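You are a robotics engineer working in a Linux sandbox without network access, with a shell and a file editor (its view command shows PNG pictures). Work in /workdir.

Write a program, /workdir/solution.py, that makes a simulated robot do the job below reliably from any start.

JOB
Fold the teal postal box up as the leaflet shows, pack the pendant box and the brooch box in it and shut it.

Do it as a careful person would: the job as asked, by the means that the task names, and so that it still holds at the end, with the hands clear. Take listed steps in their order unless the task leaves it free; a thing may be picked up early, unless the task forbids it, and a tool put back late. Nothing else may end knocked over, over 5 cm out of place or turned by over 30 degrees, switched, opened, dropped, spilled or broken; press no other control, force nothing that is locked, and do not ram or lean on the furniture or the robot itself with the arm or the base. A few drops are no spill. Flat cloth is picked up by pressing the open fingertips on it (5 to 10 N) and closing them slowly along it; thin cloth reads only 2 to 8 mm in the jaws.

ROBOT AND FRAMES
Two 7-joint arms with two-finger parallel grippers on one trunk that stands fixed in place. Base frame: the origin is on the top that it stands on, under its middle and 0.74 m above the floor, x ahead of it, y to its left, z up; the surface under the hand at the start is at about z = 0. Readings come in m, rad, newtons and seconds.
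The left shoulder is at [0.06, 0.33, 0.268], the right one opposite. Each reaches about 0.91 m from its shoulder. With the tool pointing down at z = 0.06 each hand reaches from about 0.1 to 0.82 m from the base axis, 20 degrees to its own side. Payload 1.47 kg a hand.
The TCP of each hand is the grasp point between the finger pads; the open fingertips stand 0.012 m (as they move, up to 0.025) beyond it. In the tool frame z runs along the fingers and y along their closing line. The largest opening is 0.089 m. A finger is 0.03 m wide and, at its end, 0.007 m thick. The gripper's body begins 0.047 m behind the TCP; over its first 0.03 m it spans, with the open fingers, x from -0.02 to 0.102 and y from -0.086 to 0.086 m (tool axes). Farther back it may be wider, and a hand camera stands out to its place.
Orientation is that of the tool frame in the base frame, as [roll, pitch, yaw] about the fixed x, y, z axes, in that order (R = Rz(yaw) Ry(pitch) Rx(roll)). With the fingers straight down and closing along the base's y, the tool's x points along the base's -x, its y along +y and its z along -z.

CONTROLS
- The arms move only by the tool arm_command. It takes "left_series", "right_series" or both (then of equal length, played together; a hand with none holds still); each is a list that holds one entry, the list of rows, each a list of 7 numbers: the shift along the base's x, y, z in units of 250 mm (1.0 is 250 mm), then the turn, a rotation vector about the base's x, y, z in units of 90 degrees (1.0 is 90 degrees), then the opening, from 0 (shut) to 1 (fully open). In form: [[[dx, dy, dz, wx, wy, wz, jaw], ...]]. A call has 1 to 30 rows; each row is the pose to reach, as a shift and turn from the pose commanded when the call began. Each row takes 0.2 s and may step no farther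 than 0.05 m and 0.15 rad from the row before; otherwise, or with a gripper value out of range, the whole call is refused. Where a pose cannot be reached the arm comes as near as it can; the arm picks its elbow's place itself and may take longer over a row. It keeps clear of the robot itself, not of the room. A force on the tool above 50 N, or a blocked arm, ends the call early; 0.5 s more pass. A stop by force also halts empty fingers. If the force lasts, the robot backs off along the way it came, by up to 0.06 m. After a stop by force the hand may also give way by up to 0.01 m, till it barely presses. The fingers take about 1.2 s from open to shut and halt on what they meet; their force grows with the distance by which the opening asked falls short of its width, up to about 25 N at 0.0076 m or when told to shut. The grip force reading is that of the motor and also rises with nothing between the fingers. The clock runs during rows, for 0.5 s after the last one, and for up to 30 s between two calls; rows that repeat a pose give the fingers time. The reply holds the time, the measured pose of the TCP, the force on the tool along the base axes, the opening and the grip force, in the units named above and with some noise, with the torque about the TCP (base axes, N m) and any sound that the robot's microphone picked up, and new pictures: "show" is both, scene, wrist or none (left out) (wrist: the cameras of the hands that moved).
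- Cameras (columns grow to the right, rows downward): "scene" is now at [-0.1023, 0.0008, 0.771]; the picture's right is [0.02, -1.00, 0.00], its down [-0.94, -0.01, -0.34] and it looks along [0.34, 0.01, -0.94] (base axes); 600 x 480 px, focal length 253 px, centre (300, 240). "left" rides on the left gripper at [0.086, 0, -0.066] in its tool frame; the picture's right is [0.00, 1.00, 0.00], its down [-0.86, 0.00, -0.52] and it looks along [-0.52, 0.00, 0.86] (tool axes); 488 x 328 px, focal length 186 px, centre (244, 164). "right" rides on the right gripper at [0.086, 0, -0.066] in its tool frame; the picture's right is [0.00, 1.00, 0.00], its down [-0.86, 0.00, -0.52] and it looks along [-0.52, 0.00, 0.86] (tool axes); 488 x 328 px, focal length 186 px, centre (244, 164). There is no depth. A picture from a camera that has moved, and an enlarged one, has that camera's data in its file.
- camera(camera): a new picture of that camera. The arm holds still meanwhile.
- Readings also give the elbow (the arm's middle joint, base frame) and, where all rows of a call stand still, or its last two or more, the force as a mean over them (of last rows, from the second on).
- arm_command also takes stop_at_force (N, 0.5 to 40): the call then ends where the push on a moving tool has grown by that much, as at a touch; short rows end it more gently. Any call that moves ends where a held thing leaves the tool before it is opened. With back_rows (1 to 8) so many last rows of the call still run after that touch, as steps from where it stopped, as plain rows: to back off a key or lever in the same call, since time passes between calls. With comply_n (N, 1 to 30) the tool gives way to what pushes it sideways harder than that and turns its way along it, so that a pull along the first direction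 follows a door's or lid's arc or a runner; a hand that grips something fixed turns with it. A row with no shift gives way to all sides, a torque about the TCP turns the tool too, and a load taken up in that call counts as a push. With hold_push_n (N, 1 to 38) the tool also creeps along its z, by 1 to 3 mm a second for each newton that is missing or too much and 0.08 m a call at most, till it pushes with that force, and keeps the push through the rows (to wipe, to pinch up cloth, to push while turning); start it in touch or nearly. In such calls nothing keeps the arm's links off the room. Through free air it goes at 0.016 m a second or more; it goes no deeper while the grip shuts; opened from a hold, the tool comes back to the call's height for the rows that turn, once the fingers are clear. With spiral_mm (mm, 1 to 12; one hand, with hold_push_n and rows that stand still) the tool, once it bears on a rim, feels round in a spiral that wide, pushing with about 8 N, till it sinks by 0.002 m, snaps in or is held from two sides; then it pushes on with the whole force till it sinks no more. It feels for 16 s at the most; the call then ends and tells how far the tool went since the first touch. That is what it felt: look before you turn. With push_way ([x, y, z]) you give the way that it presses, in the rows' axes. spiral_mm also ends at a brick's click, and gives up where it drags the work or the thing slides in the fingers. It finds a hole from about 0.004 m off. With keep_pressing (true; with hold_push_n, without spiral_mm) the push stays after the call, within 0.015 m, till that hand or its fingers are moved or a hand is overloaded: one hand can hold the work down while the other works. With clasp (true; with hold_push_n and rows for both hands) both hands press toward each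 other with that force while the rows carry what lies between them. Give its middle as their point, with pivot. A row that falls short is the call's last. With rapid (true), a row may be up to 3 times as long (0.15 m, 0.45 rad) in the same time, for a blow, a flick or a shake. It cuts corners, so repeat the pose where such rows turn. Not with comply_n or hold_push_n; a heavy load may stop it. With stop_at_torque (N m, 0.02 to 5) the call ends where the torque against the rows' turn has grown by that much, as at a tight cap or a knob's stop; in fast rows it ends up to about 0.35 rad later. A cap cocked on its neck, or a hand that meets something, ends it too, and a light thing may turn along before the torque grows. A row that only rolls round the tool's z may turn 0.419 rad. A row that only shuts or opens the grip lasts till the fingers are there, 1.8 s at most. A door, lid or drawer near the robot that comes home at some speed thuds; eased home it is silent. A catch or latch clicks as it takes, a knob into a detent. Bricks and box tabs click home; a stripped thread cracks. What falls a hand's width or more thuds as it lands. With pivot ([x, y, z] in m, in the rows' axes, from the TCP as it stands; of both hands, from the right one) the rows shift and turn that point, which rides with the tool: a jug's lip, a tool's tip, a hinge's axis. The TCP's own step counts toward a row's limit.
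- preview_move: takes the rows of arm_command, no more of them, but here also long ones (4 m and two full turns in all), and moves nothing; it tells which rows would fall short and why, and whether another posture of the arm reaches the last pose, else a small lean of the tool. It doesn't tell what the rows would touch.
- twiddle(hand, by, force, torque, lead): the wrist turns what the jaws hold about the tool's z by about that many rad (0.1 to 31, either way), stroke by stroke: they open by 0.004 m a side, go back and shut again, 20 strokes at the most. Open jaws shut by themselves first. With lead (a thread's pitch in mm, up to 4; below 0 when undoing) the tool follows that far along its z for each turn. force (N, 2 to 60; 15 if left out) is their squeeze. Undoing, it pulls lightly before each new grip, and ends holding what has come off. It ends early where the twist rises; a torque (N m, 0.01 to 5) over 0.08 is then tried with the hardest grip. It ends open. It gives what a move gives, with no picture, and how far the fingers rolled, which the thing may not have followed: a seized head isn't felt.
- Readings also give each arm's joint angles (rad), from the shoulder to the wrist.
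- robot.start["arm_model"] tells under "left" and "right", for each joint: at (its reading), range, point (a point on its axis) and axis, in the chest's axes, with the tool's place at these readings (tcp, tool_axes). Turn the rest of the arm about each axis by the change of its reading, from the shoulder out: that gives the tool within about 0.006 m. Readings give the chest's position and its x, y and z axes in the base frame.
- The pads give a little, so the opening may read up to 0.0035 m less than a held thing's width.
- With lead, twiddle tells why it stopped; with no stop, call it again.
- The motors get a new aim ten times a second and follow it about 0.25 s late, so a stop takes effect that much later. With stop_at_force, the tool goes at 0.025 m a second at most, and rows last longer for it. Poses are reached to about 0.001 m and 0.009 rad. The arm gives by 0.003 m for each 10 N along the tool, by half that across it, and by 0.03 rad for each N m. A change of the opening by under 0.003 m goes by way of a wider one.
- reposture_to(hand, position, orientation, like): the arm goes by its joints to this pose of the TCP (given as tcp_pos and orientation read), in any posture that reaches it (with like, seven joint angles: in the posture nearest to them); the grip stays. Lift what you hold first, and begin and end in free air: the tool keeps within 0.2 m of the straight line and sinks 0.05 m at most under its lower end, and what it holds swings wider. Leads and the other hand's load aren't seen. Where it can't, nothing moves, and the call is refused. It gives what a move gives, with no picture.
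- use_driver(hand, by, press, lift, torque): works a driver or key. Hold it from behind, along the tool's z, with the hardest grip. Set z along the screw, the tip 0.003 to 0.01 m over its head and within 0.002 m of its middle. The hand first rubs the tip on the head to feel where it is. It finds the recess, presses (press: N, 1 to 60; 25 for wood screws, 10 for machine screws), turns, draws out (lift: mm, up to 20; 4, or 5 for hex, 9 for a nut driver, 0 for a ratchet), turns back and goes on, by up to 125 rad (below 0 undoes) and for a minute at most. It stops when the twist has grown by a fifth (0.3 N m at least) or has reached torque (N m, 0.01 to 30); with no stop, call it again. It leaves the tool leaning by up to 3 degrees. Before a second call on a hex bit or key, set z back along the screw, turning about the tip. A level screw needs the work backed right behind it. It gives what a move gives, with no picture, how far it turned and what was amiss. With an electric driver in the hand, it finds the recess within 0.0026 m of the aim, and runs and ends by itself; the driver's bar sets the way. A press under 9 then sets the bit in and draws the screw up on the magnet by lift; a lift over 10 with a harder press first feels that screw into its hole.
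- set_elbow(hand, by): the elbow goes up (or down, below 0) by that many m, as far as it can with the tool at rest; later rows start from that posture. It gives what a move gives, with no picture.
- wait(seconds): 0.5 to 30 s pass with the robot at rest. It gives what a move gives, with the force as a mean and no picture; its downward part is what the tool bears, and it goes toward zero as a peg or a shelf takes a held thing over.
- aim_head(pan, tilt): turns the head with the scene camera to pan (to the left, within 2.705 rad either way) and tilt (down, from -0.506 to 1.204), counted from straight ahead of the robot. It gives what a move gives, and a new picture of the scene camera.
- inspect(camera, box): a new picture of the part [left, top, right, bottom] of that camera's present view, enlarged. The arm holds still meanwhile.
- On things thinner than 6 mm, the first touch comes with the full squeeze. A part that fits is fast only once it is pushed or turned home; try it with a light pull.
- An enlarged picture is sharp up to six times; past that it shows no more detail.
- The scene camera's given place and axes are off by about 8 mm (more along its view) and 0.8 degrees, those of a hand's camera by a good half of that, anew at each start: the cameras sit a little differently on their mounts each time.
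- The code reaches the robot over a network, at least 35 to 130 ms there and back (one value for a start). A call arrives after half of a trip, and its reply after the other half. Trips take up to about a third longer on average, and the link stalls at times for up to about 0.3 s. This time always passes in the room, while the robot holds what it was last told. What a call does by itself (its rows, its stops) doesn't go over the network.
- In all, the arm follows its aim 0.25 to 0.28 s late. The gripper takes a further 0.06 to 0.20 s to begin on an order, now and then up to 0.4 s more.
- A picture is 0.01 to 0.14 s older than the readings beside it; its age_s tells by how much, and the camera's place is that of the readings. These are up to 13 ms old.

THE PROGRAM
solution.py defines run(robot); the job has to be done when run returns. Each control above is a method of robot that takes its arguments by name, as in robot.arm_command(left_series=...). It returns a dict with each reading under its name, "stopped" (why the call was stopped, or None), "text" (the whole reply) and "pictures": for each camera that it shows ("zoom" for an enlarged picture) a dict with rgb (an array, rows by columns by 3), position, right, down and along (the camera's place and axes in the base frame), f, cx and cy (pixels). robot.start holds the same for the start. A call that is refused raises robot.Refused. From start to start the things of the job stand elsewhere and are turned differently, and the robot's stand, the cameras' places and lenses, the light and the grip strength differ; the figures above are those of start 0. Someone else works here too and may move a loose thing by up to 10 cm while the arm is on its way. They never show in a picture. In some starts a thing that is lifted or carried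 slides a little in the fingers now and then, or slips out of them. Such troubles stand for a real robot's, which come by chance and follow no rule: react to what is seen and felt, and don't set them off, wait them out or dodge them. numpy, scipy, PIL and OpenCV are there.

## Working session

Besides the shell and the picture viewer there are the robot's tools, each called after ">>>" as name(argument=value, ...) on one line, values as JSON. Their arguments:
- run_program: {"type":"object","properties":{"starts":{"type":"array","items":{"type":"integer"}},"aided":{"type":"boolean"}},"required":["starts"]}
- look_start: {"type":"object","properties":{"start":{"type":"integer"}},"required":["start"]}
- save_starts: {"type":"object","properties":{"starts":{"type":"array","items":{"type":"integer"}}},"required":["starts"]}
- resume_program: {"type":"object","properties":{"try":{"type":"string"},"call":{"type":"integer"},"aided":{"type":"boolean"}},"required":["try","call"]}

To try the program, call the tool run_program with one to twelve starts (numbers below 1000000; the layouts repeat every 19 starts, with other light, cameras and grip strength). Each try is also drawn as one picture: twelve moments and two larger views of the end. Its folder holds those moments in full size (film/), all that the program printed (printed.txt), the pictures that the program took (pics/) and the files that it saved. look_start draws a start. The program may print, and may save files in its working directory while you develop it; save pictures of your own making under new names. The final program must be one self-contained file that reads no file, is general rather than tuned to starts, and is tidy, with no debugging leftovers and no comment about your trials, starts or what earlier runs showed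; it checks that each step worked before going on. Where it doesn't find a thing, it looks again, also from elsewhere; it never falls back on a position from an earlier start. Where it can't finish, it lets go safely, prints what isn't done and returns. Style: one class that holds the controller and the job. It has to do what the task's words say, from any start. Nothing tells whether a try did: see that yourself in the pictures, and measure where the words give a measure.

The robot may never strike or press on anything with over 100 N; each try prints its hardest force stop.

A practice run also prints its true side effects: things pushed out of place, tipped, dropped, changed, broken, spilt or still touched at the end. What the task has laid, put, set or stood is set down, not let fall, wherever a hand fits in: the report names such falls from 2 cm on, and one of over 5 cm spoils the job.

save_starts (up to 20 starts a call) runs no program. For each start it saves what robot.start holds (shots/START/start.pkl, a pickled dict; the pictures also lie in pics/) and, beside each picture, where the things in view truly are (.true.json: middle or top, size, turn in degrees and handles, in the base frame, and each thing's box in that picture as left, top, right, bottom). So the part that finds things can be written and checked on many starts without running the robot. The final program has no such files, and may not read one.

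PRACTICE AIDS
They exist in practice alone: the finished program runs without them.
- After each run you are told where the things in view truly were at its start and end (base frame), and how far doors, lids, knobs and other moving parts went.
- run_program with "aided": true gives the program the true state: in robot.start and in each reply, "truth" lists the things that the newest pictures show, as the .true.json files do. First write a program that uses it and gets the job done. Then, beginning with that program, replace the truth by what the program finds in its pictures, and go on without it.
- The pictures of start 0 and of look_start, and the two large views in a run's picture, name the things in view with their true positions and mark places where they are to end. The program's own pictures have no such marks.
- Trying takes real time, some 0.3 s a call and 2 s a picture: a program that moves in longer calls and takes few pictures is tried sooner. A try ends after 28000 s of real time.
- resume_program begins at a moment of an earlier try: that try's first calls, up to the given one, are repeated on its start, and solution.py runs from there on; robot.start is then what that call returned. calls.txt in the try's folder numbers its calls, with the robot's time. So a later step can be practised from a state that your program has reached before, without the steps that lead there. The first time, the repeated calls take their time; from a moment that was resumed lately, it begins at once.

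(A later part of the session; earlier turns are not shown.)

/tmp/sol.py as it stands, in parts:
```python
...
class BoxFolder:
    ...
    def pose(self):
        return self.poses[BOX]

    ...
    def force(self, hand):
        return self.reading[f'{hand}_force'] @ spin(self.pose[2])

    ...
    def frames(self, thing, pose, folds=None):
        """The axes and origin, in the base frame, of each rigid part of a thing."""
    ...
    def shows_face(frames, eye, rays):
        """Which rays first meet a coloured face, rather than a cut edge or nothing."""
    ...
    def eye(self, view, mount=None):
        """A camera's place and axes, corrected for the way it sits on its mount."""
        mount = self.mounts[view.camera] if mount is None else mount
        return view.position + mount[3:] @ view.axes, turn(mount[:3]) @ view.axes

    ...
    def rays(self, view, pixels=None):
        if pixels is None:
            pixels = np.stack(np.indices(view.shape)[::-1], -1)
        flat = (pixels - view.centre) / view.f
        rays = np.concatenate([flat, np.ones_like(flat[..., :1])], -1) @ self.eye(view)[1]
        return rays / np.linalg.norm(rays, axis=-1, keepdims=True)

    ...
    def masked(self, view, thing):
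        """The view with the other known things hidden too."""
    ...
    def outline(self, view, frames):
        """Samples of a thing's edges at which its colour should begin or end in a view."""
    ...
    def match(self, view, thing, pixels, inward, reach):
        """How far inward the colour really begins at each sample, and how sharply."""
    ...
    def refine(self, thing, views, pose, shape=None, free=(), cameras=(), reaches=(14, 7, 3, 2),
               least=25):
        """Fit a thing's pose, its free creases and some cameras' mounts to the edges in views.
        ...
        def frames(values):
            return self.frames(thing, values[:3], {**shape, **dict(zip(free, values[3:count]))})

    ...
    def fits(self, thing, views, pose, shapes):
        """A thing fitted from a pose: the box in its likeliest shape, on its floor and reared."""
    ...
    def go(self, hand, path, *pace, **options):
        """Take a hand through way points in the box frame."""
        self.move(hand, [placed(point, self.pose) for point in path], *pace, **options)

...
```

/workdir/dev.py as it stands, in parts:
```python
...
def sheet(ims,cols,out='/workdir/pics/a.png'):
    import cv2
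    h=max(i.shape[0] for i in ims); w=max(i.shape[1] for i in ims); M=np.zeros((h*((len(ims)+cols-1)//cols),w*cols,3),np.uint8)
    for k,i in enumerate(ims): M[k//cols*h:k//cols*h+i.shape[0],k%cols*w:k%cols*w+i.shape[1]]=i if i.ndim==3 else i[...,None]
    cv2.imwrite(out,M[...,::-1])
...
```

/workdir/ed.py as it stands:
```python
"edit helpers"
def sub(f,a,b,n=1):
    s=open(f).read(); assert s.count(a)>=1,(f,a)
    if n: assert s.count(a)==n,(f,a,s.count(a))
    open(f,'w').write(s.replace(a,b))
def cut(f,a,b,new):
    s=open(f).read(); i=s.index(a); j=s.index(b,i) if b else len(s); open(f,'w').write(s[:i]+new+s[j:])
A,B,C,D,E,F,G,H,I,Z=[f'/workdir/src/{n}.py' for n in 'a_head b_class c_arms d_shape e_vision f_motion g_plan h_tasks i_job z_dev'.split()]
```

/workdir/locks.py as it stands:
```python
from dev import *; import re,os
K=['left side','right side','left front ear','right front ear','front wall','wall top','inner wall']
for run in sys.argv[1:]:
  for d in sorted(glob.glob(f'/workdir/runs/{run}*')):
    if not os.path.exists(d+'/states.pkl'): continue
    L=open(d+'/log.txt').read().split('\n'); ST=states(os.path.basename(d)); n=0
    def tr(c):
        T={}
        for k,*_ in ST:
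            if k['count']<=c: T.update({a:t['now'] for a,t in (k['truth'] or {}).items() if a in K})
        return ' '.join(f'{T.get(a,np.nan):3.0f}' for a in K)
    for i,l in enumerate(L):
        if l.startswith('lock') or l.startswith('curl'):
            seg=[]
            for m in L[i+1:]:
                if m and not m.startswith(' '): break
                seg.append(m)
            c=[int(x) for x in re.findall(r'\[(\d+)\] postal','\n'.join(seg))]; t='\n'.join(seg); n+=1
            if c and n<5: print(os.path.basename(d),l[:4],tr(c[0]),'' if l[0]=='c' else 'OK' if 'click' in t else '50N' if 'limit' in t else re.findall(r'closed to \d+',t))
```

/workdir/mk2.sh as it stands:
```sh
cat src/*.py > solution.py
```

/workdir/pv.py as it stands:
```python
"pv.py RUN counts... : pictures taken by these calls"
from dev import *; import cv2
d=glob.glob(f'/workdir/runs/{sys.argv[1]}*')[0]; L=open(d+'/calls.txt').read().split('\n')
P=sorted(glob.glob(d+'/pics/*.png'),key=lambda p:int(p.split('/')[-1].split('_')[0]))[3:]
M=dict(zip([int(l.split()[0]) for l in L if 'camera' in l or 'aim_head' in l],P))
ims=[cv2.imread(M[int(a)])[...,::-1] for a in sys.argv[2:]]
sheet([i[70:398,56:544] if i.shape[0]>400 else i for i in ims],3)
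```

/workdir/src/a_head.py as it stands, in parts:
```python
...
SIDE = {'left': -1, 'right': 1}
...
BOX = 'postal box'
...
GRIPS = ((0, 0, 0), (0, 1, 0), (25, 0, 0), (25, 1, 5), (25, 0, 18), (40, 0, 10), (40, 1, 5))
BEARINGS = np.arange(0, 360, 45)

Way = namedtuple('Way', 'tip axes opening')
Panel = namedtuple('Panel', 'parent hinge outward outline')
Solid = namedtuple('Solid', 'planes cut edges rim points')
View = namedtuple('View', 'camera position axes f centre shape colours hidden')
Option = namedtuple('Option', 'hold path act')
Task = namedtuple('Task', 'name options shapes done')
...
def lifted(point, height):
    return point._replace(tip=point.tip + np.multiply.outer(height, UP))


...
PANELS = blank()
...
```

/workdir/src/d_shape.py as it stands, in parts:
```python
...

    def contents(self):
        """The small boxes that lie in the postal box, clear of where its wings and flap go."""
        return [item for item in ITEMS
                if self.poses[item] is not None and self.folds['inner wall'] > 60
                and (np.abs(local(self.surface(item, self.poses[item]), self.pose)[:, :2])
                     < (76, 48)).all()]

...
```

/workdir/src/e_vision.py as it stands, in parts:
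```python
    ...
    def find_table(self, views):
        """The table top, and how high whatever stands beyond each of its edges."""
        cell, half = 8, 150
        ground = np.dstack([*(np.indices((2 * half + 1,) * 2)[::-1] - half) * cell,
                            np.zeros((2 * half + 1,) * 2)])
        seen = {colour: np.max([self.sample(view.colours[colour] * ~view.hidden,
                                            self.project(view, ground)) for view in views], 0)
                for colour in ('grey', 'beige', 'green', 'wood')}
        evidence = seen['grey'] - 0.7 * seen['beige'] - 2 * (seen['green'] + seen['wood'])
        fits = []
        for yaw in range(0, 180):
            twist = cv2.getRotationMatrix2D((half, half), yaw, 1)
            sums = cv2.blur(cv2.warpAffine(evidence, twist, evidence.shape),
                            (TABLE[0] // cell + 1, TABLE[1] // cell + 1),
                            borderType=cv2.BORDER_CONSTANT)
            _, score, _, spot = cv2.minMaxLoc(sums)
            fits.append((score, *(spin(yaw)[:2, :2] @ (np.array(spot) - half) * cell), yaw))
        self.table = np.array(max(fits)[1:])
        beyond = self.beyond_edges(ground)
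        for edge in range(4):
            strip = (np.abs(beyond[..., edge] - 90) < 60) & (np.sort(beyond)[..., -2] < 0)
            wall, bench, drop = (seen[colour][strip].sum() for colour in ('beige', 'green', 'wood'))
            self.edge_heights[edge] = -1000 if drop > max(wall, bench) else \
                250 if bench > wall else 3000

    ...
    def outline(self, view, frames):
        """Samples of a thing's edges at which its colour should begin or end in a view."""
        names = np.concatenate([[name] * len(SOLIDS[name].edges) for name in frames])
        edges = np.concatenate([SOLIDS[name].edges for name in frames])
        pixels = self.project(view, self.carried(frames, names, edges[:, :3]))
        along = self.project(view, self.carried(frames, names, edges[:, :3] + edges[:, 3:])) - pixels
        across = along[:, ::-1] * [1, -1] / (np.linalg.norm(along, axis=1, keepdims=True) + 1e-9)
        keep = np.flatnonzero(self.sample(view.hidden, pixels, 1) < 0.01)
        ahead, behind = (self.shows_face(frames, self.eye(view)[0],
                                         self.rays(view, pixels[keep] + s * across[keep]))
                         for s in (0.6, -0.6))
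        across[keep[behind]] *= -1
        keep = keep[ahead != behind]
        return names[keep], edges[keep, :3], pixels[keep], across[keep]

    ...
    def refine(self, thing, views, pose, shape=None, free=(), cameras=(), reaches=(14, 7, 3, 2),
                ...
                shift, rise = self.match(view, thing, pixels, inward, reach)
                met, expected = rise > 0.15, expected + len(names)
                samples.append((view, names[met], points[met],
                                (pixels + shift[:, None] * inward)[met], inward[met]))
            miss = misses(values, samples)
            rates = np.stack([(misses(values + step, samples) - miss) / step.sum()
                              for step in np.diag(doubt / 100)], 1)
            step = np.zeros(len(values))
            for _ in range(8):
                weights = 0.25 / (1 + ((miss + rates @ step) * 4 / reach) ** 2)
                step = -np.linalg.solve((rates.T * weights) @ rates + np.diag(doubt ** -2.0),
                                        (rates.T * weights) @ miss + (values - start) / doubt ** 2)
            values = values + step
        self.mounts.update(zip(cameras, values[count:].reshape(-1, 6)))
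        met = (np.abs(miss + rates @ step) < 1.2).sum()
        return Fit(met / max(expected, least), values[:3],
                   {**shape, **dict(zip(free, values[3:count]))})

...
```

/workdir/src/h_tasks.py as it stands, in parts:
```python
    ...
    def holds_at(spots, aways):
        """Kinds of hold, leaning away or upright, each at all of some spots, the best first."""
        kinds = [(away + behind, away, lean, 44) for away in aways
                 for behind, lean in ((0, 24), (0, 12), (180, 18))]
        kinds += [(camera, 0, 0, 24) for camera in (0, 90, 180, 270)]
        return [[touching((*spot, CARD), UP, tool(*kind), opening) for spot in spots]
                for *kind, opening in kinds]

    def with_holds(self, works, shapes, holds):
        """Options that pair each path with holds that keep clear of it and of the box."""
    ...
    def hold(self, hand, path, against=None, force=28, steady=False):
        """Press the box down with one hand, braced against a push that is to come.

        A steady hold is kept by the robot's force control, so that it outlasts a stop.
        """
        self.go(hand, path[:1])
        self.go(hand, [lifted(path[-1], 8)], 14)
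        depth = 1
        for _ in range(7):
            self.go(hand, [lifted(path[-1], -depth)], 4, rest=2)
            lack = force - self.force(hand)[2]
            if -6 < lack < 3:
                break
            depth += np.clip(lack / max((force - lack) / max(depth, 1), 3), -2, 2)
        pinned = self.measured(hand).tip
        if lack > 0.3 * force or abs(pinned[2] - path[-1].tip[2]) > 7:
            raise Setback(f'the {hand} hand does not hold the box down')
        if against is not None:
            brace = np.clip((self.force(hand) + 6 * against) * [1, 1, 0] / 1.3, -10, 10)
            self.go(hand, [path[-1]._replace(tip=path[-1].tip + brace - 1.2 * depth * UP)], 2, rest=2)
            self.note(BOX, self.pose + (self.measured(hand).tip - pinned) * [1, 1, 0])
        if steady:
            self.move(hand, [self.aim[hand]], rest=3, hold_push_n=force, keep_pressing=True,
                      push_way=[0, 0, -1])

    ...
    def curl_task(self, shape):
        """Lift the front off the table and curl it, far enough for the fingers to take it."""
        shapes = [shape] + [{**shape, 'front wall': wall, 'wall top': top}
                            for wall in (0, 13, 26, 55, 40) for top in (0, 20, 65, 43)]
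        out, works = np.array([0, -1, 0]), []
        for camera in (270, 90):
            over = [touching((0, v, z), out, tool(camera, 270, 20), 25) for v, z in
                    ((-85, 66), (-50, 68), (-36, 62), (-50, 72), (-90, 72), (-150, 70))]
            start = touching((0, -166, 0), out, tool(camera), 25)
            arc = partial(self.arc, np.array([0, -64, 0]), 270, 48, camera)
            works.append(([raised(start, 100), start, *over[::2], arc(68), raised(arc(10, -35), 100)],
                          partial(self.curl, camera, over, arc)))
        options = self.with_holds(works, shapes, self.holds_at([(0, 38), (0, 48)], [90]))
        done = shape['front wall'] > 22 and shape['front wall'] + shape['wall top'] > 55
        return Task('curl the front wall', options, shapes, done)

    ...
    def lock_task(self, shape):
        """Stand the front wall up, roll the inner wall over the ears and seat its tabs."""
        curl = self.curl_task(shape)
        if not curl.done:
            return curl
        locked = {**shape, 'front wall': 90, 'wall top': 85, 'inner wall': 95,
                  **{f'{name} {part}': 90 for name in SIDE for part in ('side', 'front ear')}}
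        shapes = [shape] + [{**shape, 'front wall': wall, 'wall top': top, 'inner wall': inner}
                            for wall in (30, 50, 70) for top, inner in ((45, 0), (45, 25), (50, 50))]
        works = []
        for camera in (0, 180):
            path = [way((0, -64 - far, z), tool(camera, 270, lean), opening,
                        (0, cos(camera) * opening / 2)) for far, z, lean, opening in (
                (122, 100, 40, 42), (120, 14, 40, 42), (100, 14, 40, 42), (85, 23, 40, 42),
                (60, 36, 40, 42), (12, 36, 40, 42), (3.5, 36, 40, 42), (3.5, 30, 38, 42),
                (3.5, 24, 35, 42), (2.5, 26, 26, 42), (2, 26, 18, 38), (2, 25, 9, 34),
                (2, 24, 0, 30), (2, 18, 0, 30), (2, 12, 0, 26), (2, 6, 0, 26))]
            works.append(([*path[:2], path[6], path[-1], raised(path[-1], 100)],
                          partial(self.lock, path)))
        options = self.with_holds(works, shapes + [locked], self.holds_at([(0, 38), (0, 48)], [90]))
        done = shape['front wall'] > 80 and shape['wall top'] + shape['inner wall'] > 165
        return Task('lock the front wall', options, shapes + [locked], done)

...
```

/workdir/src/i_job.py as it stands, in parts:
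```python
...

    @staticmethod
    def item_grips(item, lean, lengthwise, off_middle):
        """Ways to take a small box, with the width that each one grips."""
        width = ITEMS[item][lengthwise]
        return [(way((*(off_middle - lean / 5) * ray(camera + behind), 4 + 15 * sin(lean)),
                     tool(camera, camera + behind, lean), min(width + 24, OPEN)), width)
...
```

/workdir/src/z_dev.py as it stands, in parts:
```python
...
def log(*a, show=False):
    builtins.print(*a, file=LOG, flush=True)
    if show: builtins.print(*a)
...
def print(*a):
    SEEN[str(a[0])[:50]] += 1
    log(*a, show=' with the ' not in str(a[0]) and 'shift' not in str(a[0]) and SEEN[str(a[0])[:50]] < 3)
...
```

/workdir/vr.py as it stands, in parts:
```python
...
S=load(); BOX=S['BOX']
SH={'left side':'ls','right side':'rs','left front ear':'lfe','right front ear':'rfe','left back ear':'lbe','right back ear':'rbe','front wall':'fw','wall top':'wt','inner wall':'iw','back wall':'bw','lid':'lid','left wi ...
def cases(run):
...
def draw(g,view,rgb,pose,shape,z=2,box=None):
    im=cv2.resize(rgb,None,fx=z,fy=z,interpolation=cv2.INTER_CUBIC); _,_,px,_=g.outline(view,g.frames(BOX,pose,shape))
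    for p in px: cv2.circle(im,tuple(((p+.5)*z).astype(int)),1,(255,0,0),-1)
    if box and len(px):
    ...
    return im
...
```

```bash
cd /workdir; python locks.py 071; T(){ awk -v a=$2 -v b=$3 '$1>=a && $1<=b' runs/$1/trace.txt; echo; }; grep -v "pendant q\|brooch  q" runs/071_start14/log.txt | cut -c1-150 | sed -n 1,32p; grep -h " r " runs/071_start14/trace.txt | awk '$1>130 && $1<175'; T 071_start12 82 90; grep -B6 -A6 "closed to 0" runs/071_start12/log.txt | cut -c1-150; grep -B5 -A6 "row 18" runs/071_start13/log.txt | cut -c1-150 | head -24
```

```text
071_start12 curl  75  77  83  83   0  -0  -0 
071_start12 lock  78  79  83  83  32  48   1 OK
071_start13 curl  76  71  83  83   0  -0  -0 
071_start13 lock  79  76  83  83  28  51   1 OK
071_start16 curl  74  75  84  82   0  -0  -0 
071_start16 lock  77  83  84  82  28  51   1 OK
   [1] postal  q0.93 244,266,207 err -8.8 -1.5 1.4
   LEAFLET 2 [ 516.  -48. -140.] est err [-13.1   2.6] 1.7
   [38] calibra q0.92 236,260,207 err 0.3 0.3 0.6
fold the left side with the left hand
   [84] postal  q0.80 237,260,207 err 0.1 0.6 0.6
   STOP 101 stopped in row 7 (left hand): the held thing left the tool; the comman [0.1, 1.0, 2.4] [0.4, -2.0, 4.4]
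      peek ls=138
   [114] postal  q0.86 236,261,207 err 0.1 0.7 -0.2 ls=80(82)
   shift from [236. 261. 207.] to [411. 236. 147.]
   [120] postal  q0.90 236,261,207 err 0.2 0.5 -0.3
   [129] postal  q0.89 412,234,147 err -1.0 -0.2 -0.0
fold the right side with the left hand
   [135] postal  q0.79 412,235,147 err 0.0 -0.8 0.1
   [149] postal  q0.81 413,235,147 err -0.6 -0.6 -0.0
  setback: the right hand does not hold the box down
fold the right side with the left hand
   [154] postal  q0.80 412,236,147 err 0.3 -0.7 0.1
   [168] postal  q0.82 413,235,147 err -0.5 -0.7 -0.1
  setback: the right hand does not hold the box down
fold the right side with the left hand
   [174] postal  q0.86 412,235,147 err -0.2 -0.4 -0.0
   [188] postal  q0.85 413,235,147 err -0.5 -0.6 -0.0
  setback: the right hand does not hold the box down
fold the right side with the left hand
   [193] postal  q0.84 413,235,147 err -0.5 -0.5 -0.0
   [207] postal  q0.88 413,236,147 err -0.3 -0.4 -0.1
  setback: the right hand does not hold the box down
   shift from [413. 236. 147.] to [413. 211. 137.]
   [213] postal  q0.91 413,235,147 err -0.3 -0.3 -0.1
   [222] postal  q0.91 413,209,137 err -0.3 -0.3 -0.0
fold the right side with the left hand
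   [228] postal  q0.82 414,209,137 err -0.8 -0.6 -0.1
136 r [ -6.  -20.2 100.1] w42 [0.1 0.4 0. ] [-0.9 -0.3  0.2]
137 r [ -6.2 -20.6  17.8] w42 [0.9 0.6 0.2] [-1.2  0.7  0. ]
138 r [ -6.7 -20.6   9.4] w42 [0.3 0.2 0.3] [ 0.7 -0.   0.9]
139 r [ -6.7 -21.    9.2] w42 [-0.1 -0.3 -0.4] [-0.1  2.4  4.8]
140 r [ -6.7 -21.    9.2] w42 [ 0.7 -0.   0.5] [0.3 1.6 7.3]
141 r [ -6.7 -21.1   9.1] w42 [ 0.4  0.1 -0.3] [ 0.6  2.8 10.2]
142 r [ -6.6 -21.3   8.7] w43 [-0.2 -0.  -0.5] [ 0.8  4.8 11.1]
143 r [ -6.7 -21.7   8.6] w44 [ 0.   0.9 -0.7] [ 1.1  6.1 15.2]
144 r [ -6.7 -21.8   8.6] w43 [ 0.1 -0.2  0.6] [-0.5  5.3 16. ]
146 r [ -5.6 -20.2  99.7] w48 [-0.2 -0.  -0.1] [-0.1  0.   0.3]
155 r [ -5.9 -20.6 100.1] w44 [-0.2 -1.1 -0.4] [-0.1  0.  -0.8]
156 r [ -5.7 -20.   18.1] w44 [ 1.1  0.3 -0.3] [-0.2  0.2  0.4]
157 r [ -6.1 -21.    9.1] w44 [0.1 0.3 0.2] [1.  0.3 1.5]
158 r [ -6.1 -21.    9. ] w44 [ 0.2  0.1 -0.4] [0.3 0.5 5.2]
159 r [ -6.1 -21.2   9. ] w44 [-0.4  0.   0.2] [1.3 2.9 7.5]
160 r [ -6.1 -21.3   8.8] w45 [-0.  -0.4  0.5] [-0.3  2.2  9.9]
161 r [ -6.1 -21.4   8.8] w45 [-0.3  0.6  0. ] [ 0.6  4.1 12.8]
162 r [ -6.  -21.7   8.9] w45 [ 0.9 -0.4  0.2] [ 0.4  3.7 14.7]
163 r [ -6.  -21.7   8.9] w46 [0.4 0.1 0.4] [ 0.9  3.2 17.1]
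165 r [ -7.  -18.3  99. ] w50 [-0.1  0.4 -1. ] [-0.   0.2 -0.3]
83 r [ -6.3   0.1 100.1] w44 [-0.3  0.3 -0.2] [-0.4  0.5  0.7]
84 r [-6.2 -0.7 16.9] w44 [ 0.  -0.2 -1. ] [ 0.5 -0.5  0.2]
85 r [-5.6 -0.6  9.2] w44 [ 1.4  0.3 -0.1] [-0.8 -0.3  5. ]
86 r [-4.6 -1.   7.9] w47 [-0.2  0.8 -0.5] [-15.3   2.3  38.4]
88 l [154.4   0.8 112.9] w89 [ 0.7 -0.5  0.2] [-13.3   1.6  33.2]
89 r [-4.6 -0.5 99.9] w53 [-0.5  0.7  0. ] [-0.3  1.   0.7]

   [516] postal  q0.66 312,-5,9 err 1.3 4.1 0.2 fl=58(50) rfe=91? rw=107(95)
pack the brooch box with the left hand
   [522] postal  q0.64 311,-4,9 err 0.1 4.4 -0.1 fl=59(50) lbe=93(86) rfe=80? rw=99(95)
   [528] brooch  q0.90 301,-449,0 err 0.7 -0.7 0.3
   [534] brooch  q0.62 341,-510,0 err 1.0 -0.4 0.3
   [538] postal  q0.75 311,-5,9 err 0.4 3.9 -0.4 ls=96(89) rw=106(95)
  setback: the fingers closed to 0 mm, not to 50 mm
pack the brooch box with the left hand
   [543] postal  q0.71 311,-5,9 err -0.1 4.1 -0.1 fl=59(50) rw=99(95)
   [547] brooch  q0.83 341,-511,0 err 0.6 -0.6 0.2
   [559] brooch  q0.64 356,2,-80 err 1.1 0.1 0.6
   [563] postal  q0.74 311,-7,9 err -0.0 2.2 0.2
shut the lid with the left hand
   [1] pendant q0.72 249,-275,64 err -17.3 1.8 1.2
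   [1] brooch  q0.77 64,220,-17 err -20.9 4.8 0.5
   [36] calibra q0.90 193,-15,117 err -0.2 0.1 -0.0
   [37] pendant q0.99 268,-277,63 err 2.3 0.0 0.2
   [43] pendant q0.90 266,-277,64 err 0.2 -0.1 0.6
   STOP 47 stopped in row 18 (left hand): the held thing left the tool; the comma [0.6, 1.2, 1.6] [0.3, -0.9, -0.6]
   [51] pendant q0.79 303,-29,53 err 1.3 -0.4 0.3
  setback: the left hand was stopped: stopped in row 18 (left hand): the held thing left the tool; the commanded pose is now the measured one
   [52] pendant q1.00 303,-30,53 err 0.7 -0.7 -0.4
   [58] pendant q0.90 303,-30,53 err 0.8 -1.4 0.5
   [69] pendant q0.74 301,-450,46 err 1.0 -1.2 0.5
   [70] brooch  q0.97 76,224,-25 err -0.7 0.4 2.9
   [75] brooch  q0.89 78,223,-26 err 1.1 -0.7 1.5
   [86] brooch  q0.78 300,451,0 err 0.4 -0.4 0.0
```

```bash
cd /workdir; for d in runs/067* runs/070* runs/071*; do grep -m1 -A1 "^shut" $d/log.txt | tail -1 | cut -c1-110; done;  python - <<'E'
from ed import *
sub(H,'''        for _ in range(7):
            self.go(hand, [lifted(path[-1], -depth)], 4, rest=2)
            lack = force - self.force(hand)[2]
            if -6 < lack < 3:
                break
            depth += np.clip(lack / max((force - lack) / max(depth, 1), 3), -2, 2)
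''','''        for _ in range(8):
            self.go(hand, [lifted(path[-1], -depth)], 4, rest=2)
            lack = force - self.force(hand)[2]
            if -6 < lack < 3:
                break
            # The arm's stiffness varies tenfold with its posture, so the steps begin small.
            stiffness = max((force - lack) / max(depth, 1), 1)
            depth += np.clip(lack / stiffness, -2, np.clip(0.6 * depth, 1.2, 5))
''')
E
python pv.py 071_start12 520 521 522
```

```text
   [581] postal  q0.69 232,-237,11 err -0.5 0.5 0.3 wt=95(82) fl=53
   [598] postal  q0.57 315,363,40 err -1.7 3.2 0.2 wt=90(82) iw=105(97) lw=106(97)
   [634] postal  q0.68 242,197,159 err 0.7 -0.6 0.5 wt=91(81) iw=101(98)
   [626] postal  q0.67 232,-205,14 err 0.1 0.3 0.6 rbe=85(88)
   [640] postal  q0.61 245,250,156 err 0.6 0.2 0.4 wt=92(82) lbe=84(88)
   [589] postal  q0.67 255,-42,-73 err -0.4 0.0 0.4 fl=53 lw=104(96)
   [608] postal  q0.64 295,-219,24 err -0.1 1.0 -0.7 rbe=86(88)
   [574] postal  q0.68 305,-148,246 err -0.3 -0.1 -0.1 wt=89(81) rfe=90?
   [569] postal  q0.64 312,-5,9 err 0.9 3.4 0.1 wt=94(84) fl=49 lbe=85 rbe=86
   [547] postal  q0.67 275,39,180 err 0.4 0.2 0.6 iw=105(95) fl=54(52)
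   [625] postal  q0.65 256,-227,12 err -1.5 1.0 -0.3 lfe=86?
```

```bash
cd /workdir; export OMP_NUM_THREADS=1; cat > t11.py <<'E'
from vr import *
run,c=sys.argv[1],int(sys.argv[2])
for g,keep,thing,shapes,views in cases(run):
    if keep['count']!=c or thing!=BOX: continue
    V=views(); vs=[g.masked(v,BOX) for v,_ in V]; T=keep['truth']
    f=g.fits(BOX,vs,g.pose,[g.folds])[0]
    print(f.quality,f.pose,T[BOX]['centre'],T[BOX]['yaw'],{SH[k]:(round(g.folds[k]),round(f.shape[k]),T.get(k,{}).get('now')) for k in SH})
    print({k:(np.array(T[k]['pivot'])*1000,S['local'](np.array(T[k]['pivot'])*1000,f.pose)) for k in ('back wall','front wall','left side','right side') if k in T})
    sheet([draw(g,v,rgb,f.pose,f.shape,z,640) for v,(_,rgb),z in zip(vs,V,(4,2,2))],3)
E
python t11.py 071_start12 569
```

```text
0.6411214953271028 [311.9  -5.3   9.1] [0.312, -0.009, 0.002] 9.0 {'ls': (94, 93, 88.9), 'rs': (88, 92, 89.9), 'lfe': (83, 78, None), 'rfe': (84, 81, None), 'lbe': (88, 85, 85.9), 'rbe': (91, 86, 87.6), 'fw': (89, 88, 89.4), 'wt': (89, 94, 84.4), 'iw': (99, 100, 94.7), 'bw': (38, 39, 37.8), 'lid': (0, 0, -0.1), 'lw': (94, 102, 95.5), 'rw': (95, 99, 95.4), 'fl': (57, 49, 50.3)}
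{'back wall': (array([302.,  55.,   2.]), array([-0.3, 61.1,  2. ])), 'front wall': (array([321., -72.,   2.]), array([ -1.6, -67.3,   2. ])), 'left side': (array([226., -22.,   2.]), array([-87.5,  -2.9,   2. ])), 'right side': (array([397.,   4.,   2.]), array([85.5, -4.2,  2. ]))}
```

View /workdir/pics/a.png

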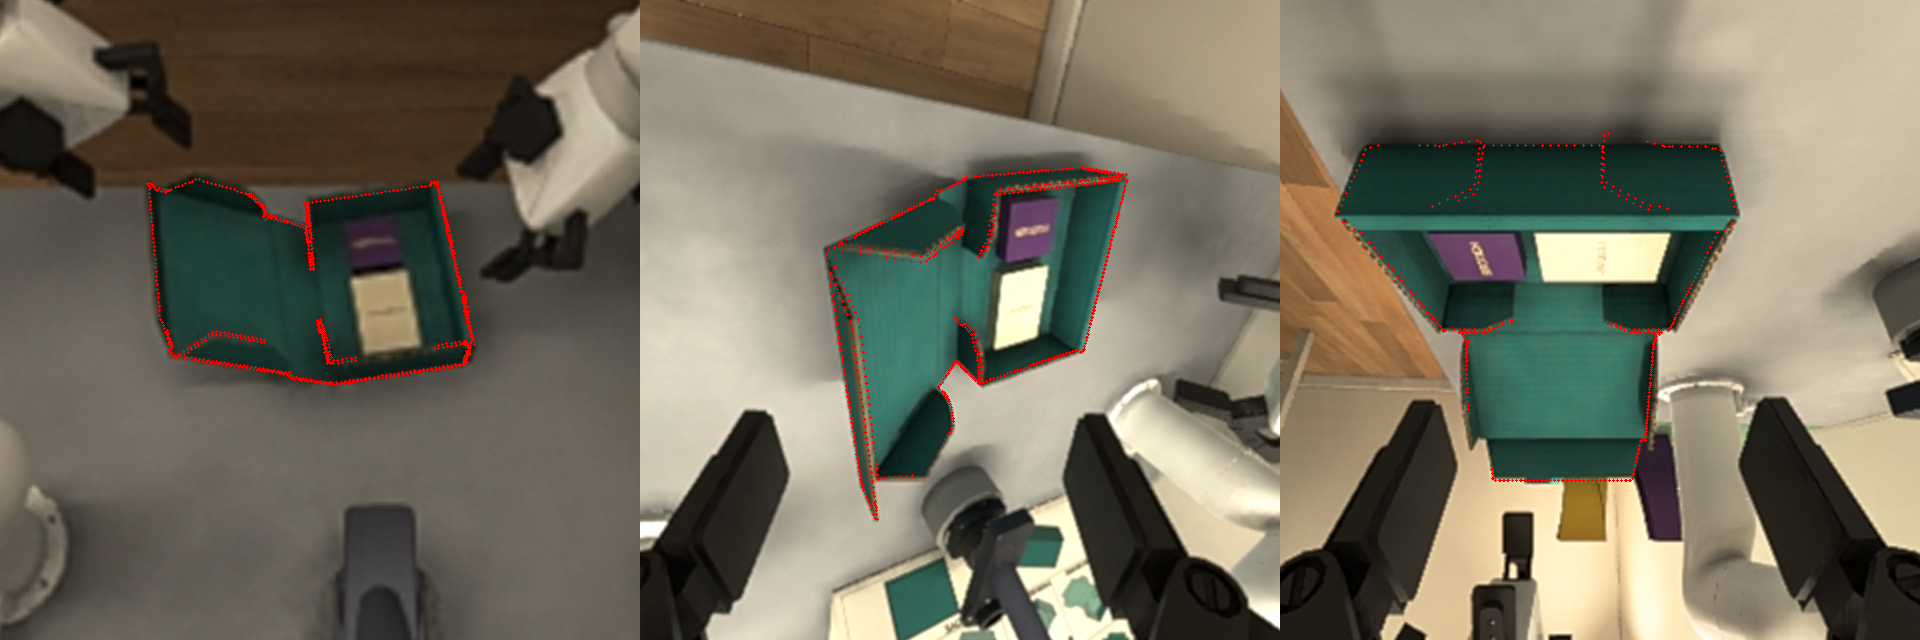

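```bash
cd /workdir; export OMP_NUM_THREADS=1; python - <<'E'
from ed import *
sub(A,'''BEARINGS = np.arange(0, 360, 45)
''','''BEARINGS = np.arange(0, 360, 45)

# The creases that the inner wall's tabs hold fast
LOCKED = {'front wall': 89.5, 'wall top': 83, 'inner wall': 96.5,
          **{f'{name} {part}': 89.5 for name in SIDE for part in ('side', 'front ear')}}
''')
sub(D,'''    def contents(self):''','''    @staticmethod
    def is_locked(shape):
        return shape['front wall'] > 80 and shape['wall top'] + shape['inner wall'] > 165

    def contents(self):''')
sub(E,'''        fits = []
        for reared in (0, 1) if shapes[-1]['back wall'] > 15 else (0,):
            some = [{**shape, 'reared': reared} for shape in shapes]
            near = self.refine(BOX, views, pose, some[-1]).pose
            free = [name for name in list(PANELS)[1:] if max(each[name] for each in some) > 3]
''','''        fits, fast = [], LOCKED if self.is_locked(self.folds) else {}
        free = [name for name in list(PANELS)[1:]
                if name not in fast and max(shape[name] for shape in shapes) > 3]
        for reared in (0, 1) if shapes[-1]['back wall'] > 15 else (0,):
            some = [{**shape, **fast, 'reared': reared} for shape in shapes]
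            near = self.refine(BOX, views, pose, some[-1]).pose
''')
sub(H,'''        locked = {**shape, 'front wall': 90, 'wall top': 85, 'inner wall': 95,
                  **{f'{name} {part}': 90 for name in SIDE for part in ('side', 'front ear')}}
''','')
sub(H,'''(45, 25), (50, 50))]
''','''(45, 25), (50, 50))]
        shapes.append({**shape, **LOCKED})
''')
sub(H,'''        options = self.with_holds(works, shapes + [locked], self.holds_at([(0, 38), (0, 48)], [90]))
        done = shape['front wall'] > 80 and shape['wall top'] + shape['inner wall'] > 165
        return Task('lock the front wall', options, shapes + [locked], done)''','''        options = self.with_holds(works, shapes, self.holds_at([(0, 38), (0, 48)], [90]))
        return Task('lock the front wall', options, shapes, self.is_locked(shape))''')
E
cat > t12.py <<'E'
from vr import *; import re
for run in sys.argv[1:]:
  L=open(glob.glob(f'/workdir/runs/{run}*')[0]+'/log.txt').read()
  C={int(m[1]):(m[0],m[2],m[3]) for m in re.findall(r'\n(shut|set|fold the flap|fold the left wing|pack the p).*\n +\[(\d+)\] postal +q(\S+).*err (\S+ \S+ \S+)',L)}
  for g,keep,thing,shapes,views in cases(run):
    if keep['count'] not in C or thing!=BOX: continue
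    V=views(); vs=[g.masked(v,BOX) for v,_ in V]; T=keep['truth']
    f=max(g.fits(BOX,vs,g.pose,[g.folds]),key=lambda f:f.quality); yaw=T[BOX]['yaw']; R=S['spin'](yaw)[:2,:2]
    if 'back wall' in T: print(run,keep['count'],*C[keep['count']],'->',round(f.quality,2),(f.pose[:2]-np.array(T['back wall']['pivot'][:2])*1000+R@(0,64))@R,round(S['wrap'](f.pose[2]-yaw),1))
E
python t12.py 071_start12 071_start13 067_start6 > /tmp/a.txt & python t12.py 071_start16 070_start10 070_start9; wait; cat /tmp/a.txt
```

```text
071_start16 418 fold the left wing 0.77 -0.9 -0.4 -0.2 -> 0.77 [-1.  -0.4] -0.3
071_start16 455 fold the flap 0.80 -0.0 -0.2 -0.0 -> 0.84 [-0.6 -0.2] -0.2
071_start16 540 set 0.75 -1.3 0.1 -0.2 -> 0.78 [-2.2  0.7] -0.3
071_start16 555 pack the p 0.53 -1.2 -1.5 -0.4 -> 0.48 [-2.4 -0.5] -0.5
071_start16 625 shut 0.65 -1.5 1.0 -0.3 -> 0.62 [-1.3  1.2] -0.3
070_start10 426 fold the left wing 0.72 1.6 0.0 0.5 -> 0.73 [1.6 0.1] 0.5
070_start10 506 fold the flap 0.78 -0.3 -0.7 0.0 -> 0.78 [ 0.3 -0.8] 0.2
070_start10 537 set 0.69 -0.6 -0.1 0.1 -> 0.77 [1.4 1. ] 0.6
070_start10 552 pack the p 0.64 0.5 0.5 0.1 -> 0.61 [0.8 0.1] 0.1
070_start10 640 shut 0.61 0.6 0.2 0.4 -> 0.59 [ 0.5 -0.2] 0.3
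070_start9 376 fold the left wing 0.81 0.3 -0.9 -0.4 -> 0.73 [ 0.1 -0.9] -0.3
070_start9 449 fold the flap 0.74 1.6 -0.9 0.1 -> 0.67 [ 1.4 -1. ] -0.0
070_start9 480 set 0.68 0.9 -0.7 -0.2 -> 0.69 [1.3 0.4] -0.2
070_start9 495 pack the p 0.60 0.9 -0.3 0.0 -> 0.57 [ 1.8 -0.4] 0.2
070_start9 574 shut 0.68 -0.3 -0.1 -0.1 -> 0.65 [-0.4  0.2] -0.1
070_start9 602 shut 0.86 -0.4 -0.1 -0.1 -> 0.82 [0.  0.4] -0.0
070_start9 633 shut 0.89 0.6 1.1 0.1 -> 0.8 [2.2 1.1] 0.0
071_start12 359 fold the left wing 0.76 3.4 0.3 0.1 -> 0.74 [2.4 0.9] 0.2
071_start12 449 fold the flap 0.79 3.2 1.0 0.8 -> 0.76 [3.5 1.1] 0.8
071_start12 482 set 0.67 -1.3 0.6 -0.4 -> 0.68 [-0.9  1.9] -0.2
071_start12 496 pack the p 0.65 1.6 4.3 0.7 -> 0.6 [-0.4  3.1] -0.1
071_start12 569 shut 0.64 0.9 3.4 0.1 -> 0.62 [0.7 1.7] 0.3
071_start13 373 fold the left wing 0.79 1.4 -1.6 0.3 -> 0.75 [1.8 0. ] 0.3
071_start13 444 fold the flap 0.79 1.0 0.3 0.2 -> 0.83 [1.1 0.3] 0.3
071_start13 477 set 0.72 0.5 0.2 0.4 -> 0.83 [-0.4  1.2] 0.2
071_start13 492 pack the p 0.75 0.1 -0.9 0.3 -> 0.71 [-1.1  1. ] -0.3
071_start13 547 shut 0.67 0.4 0.2 0.6 -> 0.68 [0.1 0.4] 0.6
067_start6 402 fold the left wing 0.72 1.7 -0.9 0.6 -> 0.67 [0.9 0.1] 0.5
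067_start6 482 fold the flap 0.66 -0.9 -1.1 -0.2 -> 0.62 [-0.6 -0.7] -0.1
067_start6 513 set 0.67 -3.6 2.4 -0.7 -> 0.66 [-1.9 -0.8] -0.4
067_start6 530 pack the p 0.66 -1.3 -1.5 -0.2 -> 0.58 [-1.6  1.1] -0.5
067_start6 598 shut 0.57 -1.7 3.2 0.2 -> 0.6 [-1.   2.2] 0.5
```

```bash
cd /workdir; export OMP_NUM_THREADS=1; cat > t11.py <<'E'
from vr import *
run,c=sys.argv[1],int(sys.argv[2])
for g,keep,thing,shapes,views in cases(run):
    if keep['count']!=c or thing!=BOX: continue
    V=views(); vs=[g.masked(v,BOX) for v,_ in V]; T=keep['truth']
    f=max(g.fits(BOX,vs,g.pose,[g.folds]),key=lambda f:f.quality); ims=[]
    for v,(_,rgb),z in zip(vs,V,(4,2,2)):
        _,_,px,inw=g.outline(v,g.frames(BOX,f.pose,f.shape)); sh,ri=g.match(v,BOX,px,inw,2); ok=(ri>.15)&(abs(sh)<1.2); print(len(px),ok.sum(),(ri>.15).sum())
        im=cv2.resize(rgb,None,fx=z,fy=z,interpolation=cv2.INTER_CUBIC)
        for p,o,r in zip(px,ok,ri): cv2.circle(im,tuple(((p+.5)*z).astype(int)),1,(0,255,0) if o else (255,255,0) if r>.15 else (255,0,0),-1)
        cc=(np.median(px,0)*z).astype(int) if len(px) else np.zeros(2,int); x,y=np.clip(cc-320,0,np.array(im.shape[1::-1])-640); ims.append(im[y:y+640,x:x+640])
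    sheet(ims,3)
E
python t11.py 071_start16 555
```

```text
819 419 604
346 205 289
278 71 114
```

View /workdir/pics/a.png

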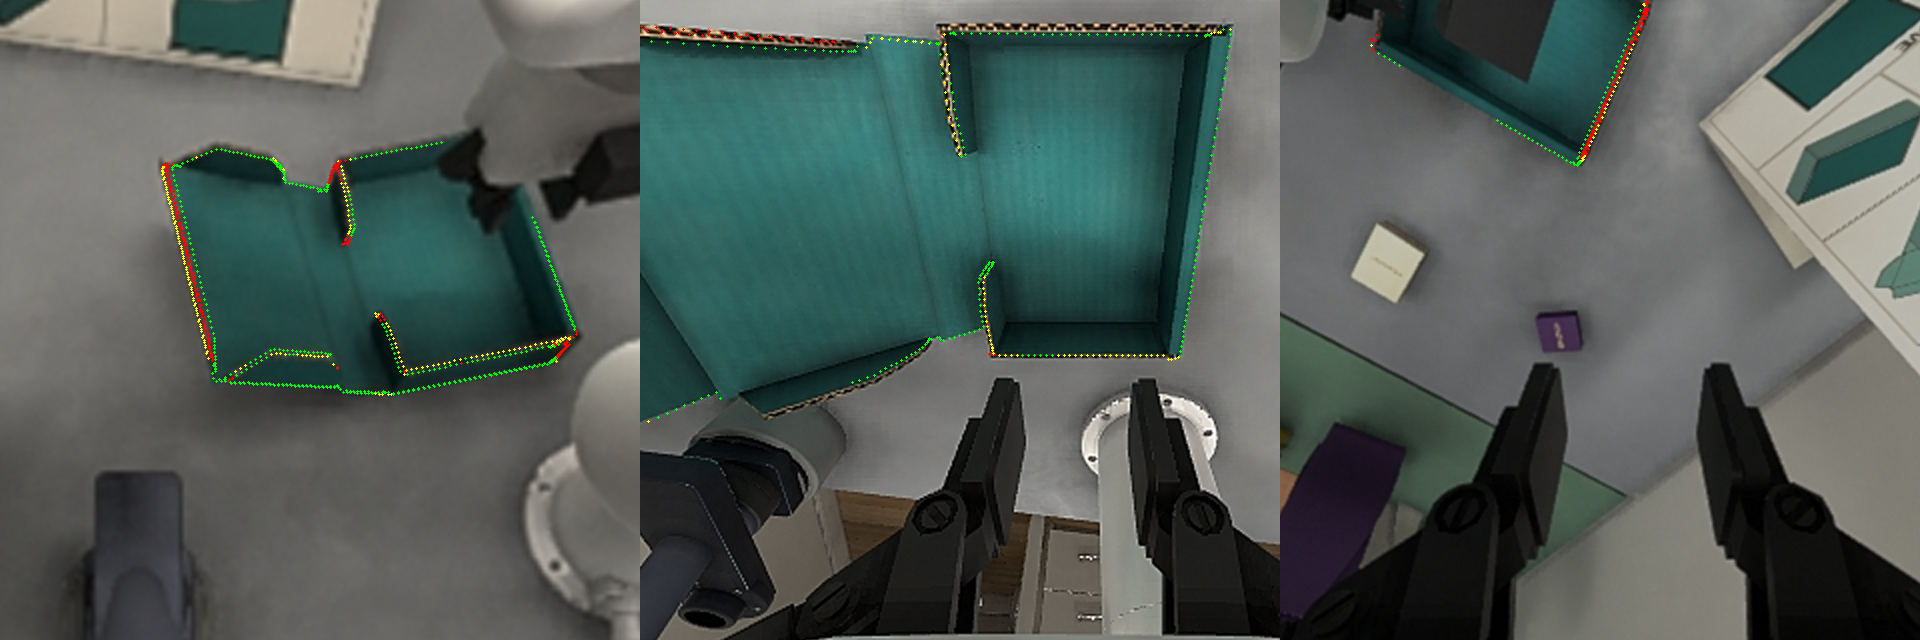

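```bash
cd /workdir; export OMP_NUM_THREADS=1; python - <<'E'
from ed import *
sub(E,'''        ahead, behind = (self.shows_face(frames, self.eye(view)[0],
                                         self.rays(view, pixels[keep] + s * across[keep]))
                         for s in (0.6, -0.6))
        across[keep[behind]] *= -1
        keep = keep[ahead != behind]
''','''
        def face(shift):
            return self.shows_face(frames, self.eye(view)[0],
                                   self.rays(view, pixels[keep] + shift * across[keep]))

        ahead, behind = face(0.6), face(-0.6)
        across[keep[behind]] *= -1
        keep = keep[ahead != behind]
        keep = keep[face(2.2)]  # slivers of a face are lost in the blur
''')
E
cat > t12.py <<'E'
from vr import *; import re
rng=np.random.default_rng(0)
for run in sys.argv[1:]:
  L=open(glob.glob(f'/workdir/runs/{run}*')[0]+'/log.txt').read()
  C={int(m[1]):(m[0],m[2],m[3]) for m in re.findall(r'\n(shut|set|curl|fold the flap|fold the left front|pack the p).*\n +\[(\d+)\] postal +q(\S+).*err (\S+ \S+ \S+)',L)}
  for g,keep,thing,shapes,views in cases(run):
    if keep['count'] not in C or thing!=BOX: continue
    V=views(); vs=[g.masked(v,BOX) for v,_ in V]; T=keep['truth']
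    f=max(g.fits(BOX,vs,g.pose,[g.folds]),key=lambda f:f.quality); yaw=T[BOX]['yaw']; R=S['spin'](yaw)[:2,:2]
    W=[]
    for d in (25,45,80):
        w=max(g.fits(BOX,vs,g.pose+np.r_[d*S['ray'](rng.uniform(0,360)),rng.normal()*d/8],[g.folds]),key=lambda f:f.quality)
        W.append(f"{w.quality:.2f}/{S['pose_distance'](w.pose,f.pose):.0f}")
    if 'back wall' in T: print(run[4:],keep['count'],C[keep['count']][0][-9:],*C[keep['count']][1:],'->',round(f.quality,2),(f.pose[:2]-np.array(T['back wall']['pivot'][:2])*1000+R@(0,64))@R,round(S['wrap'](f.pose[2]-yaw),1),*W)
E
python t12.py 071_start12 071_start13 067_start6 > /tmp/a.txt & python t12.py 071_start16 070_start10 070_start9; wait; cat /tmp/a.txt
```

```text
start16 177 eft front 0.81 -1.5 -0.3 -0.4 -> 0.81 [-1.8 -0.5] -0.4 0.81/0 0.81/0 0.08/131
start16 273 curl 0.65 -0.2 -0.4 0.3 -> 0.72 [-0.2 -0.9] 0.3 0.72/0 0.72/0 0.12/104
start16 455  the flap 0.80 -0.0 -0.2 -0.0 -> 0.86 [-0.5 -0.1] -0.2 0.86/0 0.86/0 0.78/1
start16 540 set 0.75 -1.3 0.1 -0.2 -> 0.81 [-2.2  0.7] -0.3 0.81/0 0.81/0 0.16/41
start16 555 ack the p 0.53 -1.2 -1.5 -0.4 -> 0.72 [-2.4 -0.5] -0.5 0.72/0 0.72/0 0.24/21
start16 625 shut 0.65 -1.5 1.0 -0.3 -> 0.71 [-1.3  1.2] -0.3 0.71/0 0.71/0 0.13/96
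start10 259 eft front 0.68 -0.1 -0.2 -0.4 -> 0.76 [-1.  -0.2] -0.5 0.76/0 0.77/0 0.11/76
start10 282 curl 0.70 -0.1 -0.4 -0.4 -> 0.71 [-0.8 -0.4] -0.4 0.71/0 0.59/1 0.13/73
start10 506  the flap 0.78 -0.3 -0.7 0.0 -> 0.81 [ 0.3 -0.8] 0.2 0.81/0 0.81/0 0.18/35
start10 537 set 0.69 -0.6 -0.1 0.1 -> 0.79 [1.4 0.9] 0.6 0.79/0 0.79/0 0.24/137
start10 552 ack the p 0.64 0.5 0.5 0.1 -> 0.64 [0.8 0.1] 0.1 0.64/0 0.64/0 0.11/64
start10 640 shut 0.61 0.6 0.2 0.4 -> 0.61 [ 0.5 -0.2] 0.3 0.61/0 0.63/0 0.17/20
start9 192 eft front 0.76 0.4 -0.7 -0.4 -> 0.78 [ 0.3 -1.1] -0.4 0.78/0 0.78/0 0.14/68
start9 268 curl 0.71 0.0 0.1 -0.3 -> 0.77 [-0.  -0.1] -0.3 0.77/0 0.79/0 0.75/1
start9 449  the flap 0.74 1.6 -0.9 0.1 -> 0.75 [ 1.3 -1. ] 0.0 0.75/0 0.75/0 0.46/47
start9 480 set 0.68 0.9 -0.7 -0.2 -> 0.78 [1.3 0.4] -0.2 0.78/0 0.78/0 0.38/42
start9 495 ack the p 0.60 0.9 -0.3 0.0 -> 0.65 [ 1.9 -0.4] 0.2 0.65/0 0.65/0 0.64/0
start9 574 shut 0.68 -0.3 -0.1 -0.1 -> 0.71 [-0.4  0.2] -0.1 0.71/0 0.71/0 0.26/68
start9 602 shut 0.86 -0.4 -0.1 -0.1 -> 0.83 [-0.   0.4] -0.0 0.83/0 0.83/0 0.30/105
start9 633 shut 0.89 0.6 1.1 0.1 -> 0.81 [2.2 1.1] -0.0 0.81/0 0.40/18 0.37/17
start12 173 eft front 0.71 1.5 0.8 -0.2 -> 0.71 [1.1 1.1] -0.2 0.71/0 0.72/0 0.16/53
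start12 257 curl 0.70 0.7 1.5 -0.3 -> 0.76 [0.2 1.6] -0.3 0.76/0 0.76/0 0.14/83
start12 449  the flap 0.79 3.2 1.0 0.8 -> 0.77 [3.4 1.1] 0.8 0.77/0 0.77/0 0.78/0
start12 482 set 0.67 -1.3 0.6 -0.4 -> 0.7 [-0.9  1.9] -0.2 0.70/0 0.70/0 0.70/0
start12 496 ack the p 0.65 1.6 4.3 0.7 -> 0.65 [-0.4  3.1] -0.1 0.65/0 0.64/0 0.51/2
start12 569 shut 0.64 0.9 3.4 0.1 -> 0.65 [0.7 1.7] 0.3 0.65/0 0.65/0 0.15/69
start13 180 eft front 0.78 0.4 0.2 0.6 -> 0.78 [0.4 0.2] 0.6 0.78/0 0.77/0 0.20/46
start13 270 curl 0.65 0.5 -0.3 0.5 -> 0.74 [ 1.3 -0.2] 0.5 0.74/0 0.74/0 0.10/95
start13 444  the flap 0.79 1.0 0.3 0.2 -> 0.85 [1.  0.3] 0.3 0.85/0 0.85/0 0.26/20
start13 477 set 0.72 0.5 0.2 0.4 -> 0.85 [-0.4  1.2] 0.2 0.85/0 0.85/0 0.21/107
start13 492 ack the p 0.75 0.1 -0.9 0.3 -> 0.73 [-1.1  1. ] -0.3 0.73/0 0.73/0 0.16/109
start13 547 shut 0.67 0.4 0.2 0.6 -> 0.69 [0.1 0.4] 0.5 0.69/0 0.69/0 0.60/3
start6 253 eft front 0.80 0.4 -0.0 -0.0 -> 0.81 [ 0.2 -0.2] -0.0 0.81/0 0.81/0 0.13/101
start6 276 curl 0.76 0.6 -0.2 -0.1 -> 0.77 [ 0.1 -0.1] -0.1 0.77/0 0.12/47 0.16/45
start6 482  the flap 0.66 -0.9 -1.1 -0.2 -> 0.71 [-0.6 -0.8] -0.1 0.71/0 0.71/0 0.17/84
start6 513 set 0.67 -3.6 2.4 -0.7 -> 0.75 [-1.9 -0.8] -0.4 0.74/0 0.74/0 0.74/0
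start6 530 ack the p 0.66 -1.3 -1.5 -0.2 -> 0.68 [-1.6  1. ] -0.5 0.68/0 0.68/0 0.16/106
start6 598 shut 0.57 -1.7 3.2 0.2 -> 0.63 [-1.   2.2] 0.5 0.63/0 0.63/0 0.19/99
```

```bash
cd /workdir; sh mk2.sh
```

```text
(no output)
```

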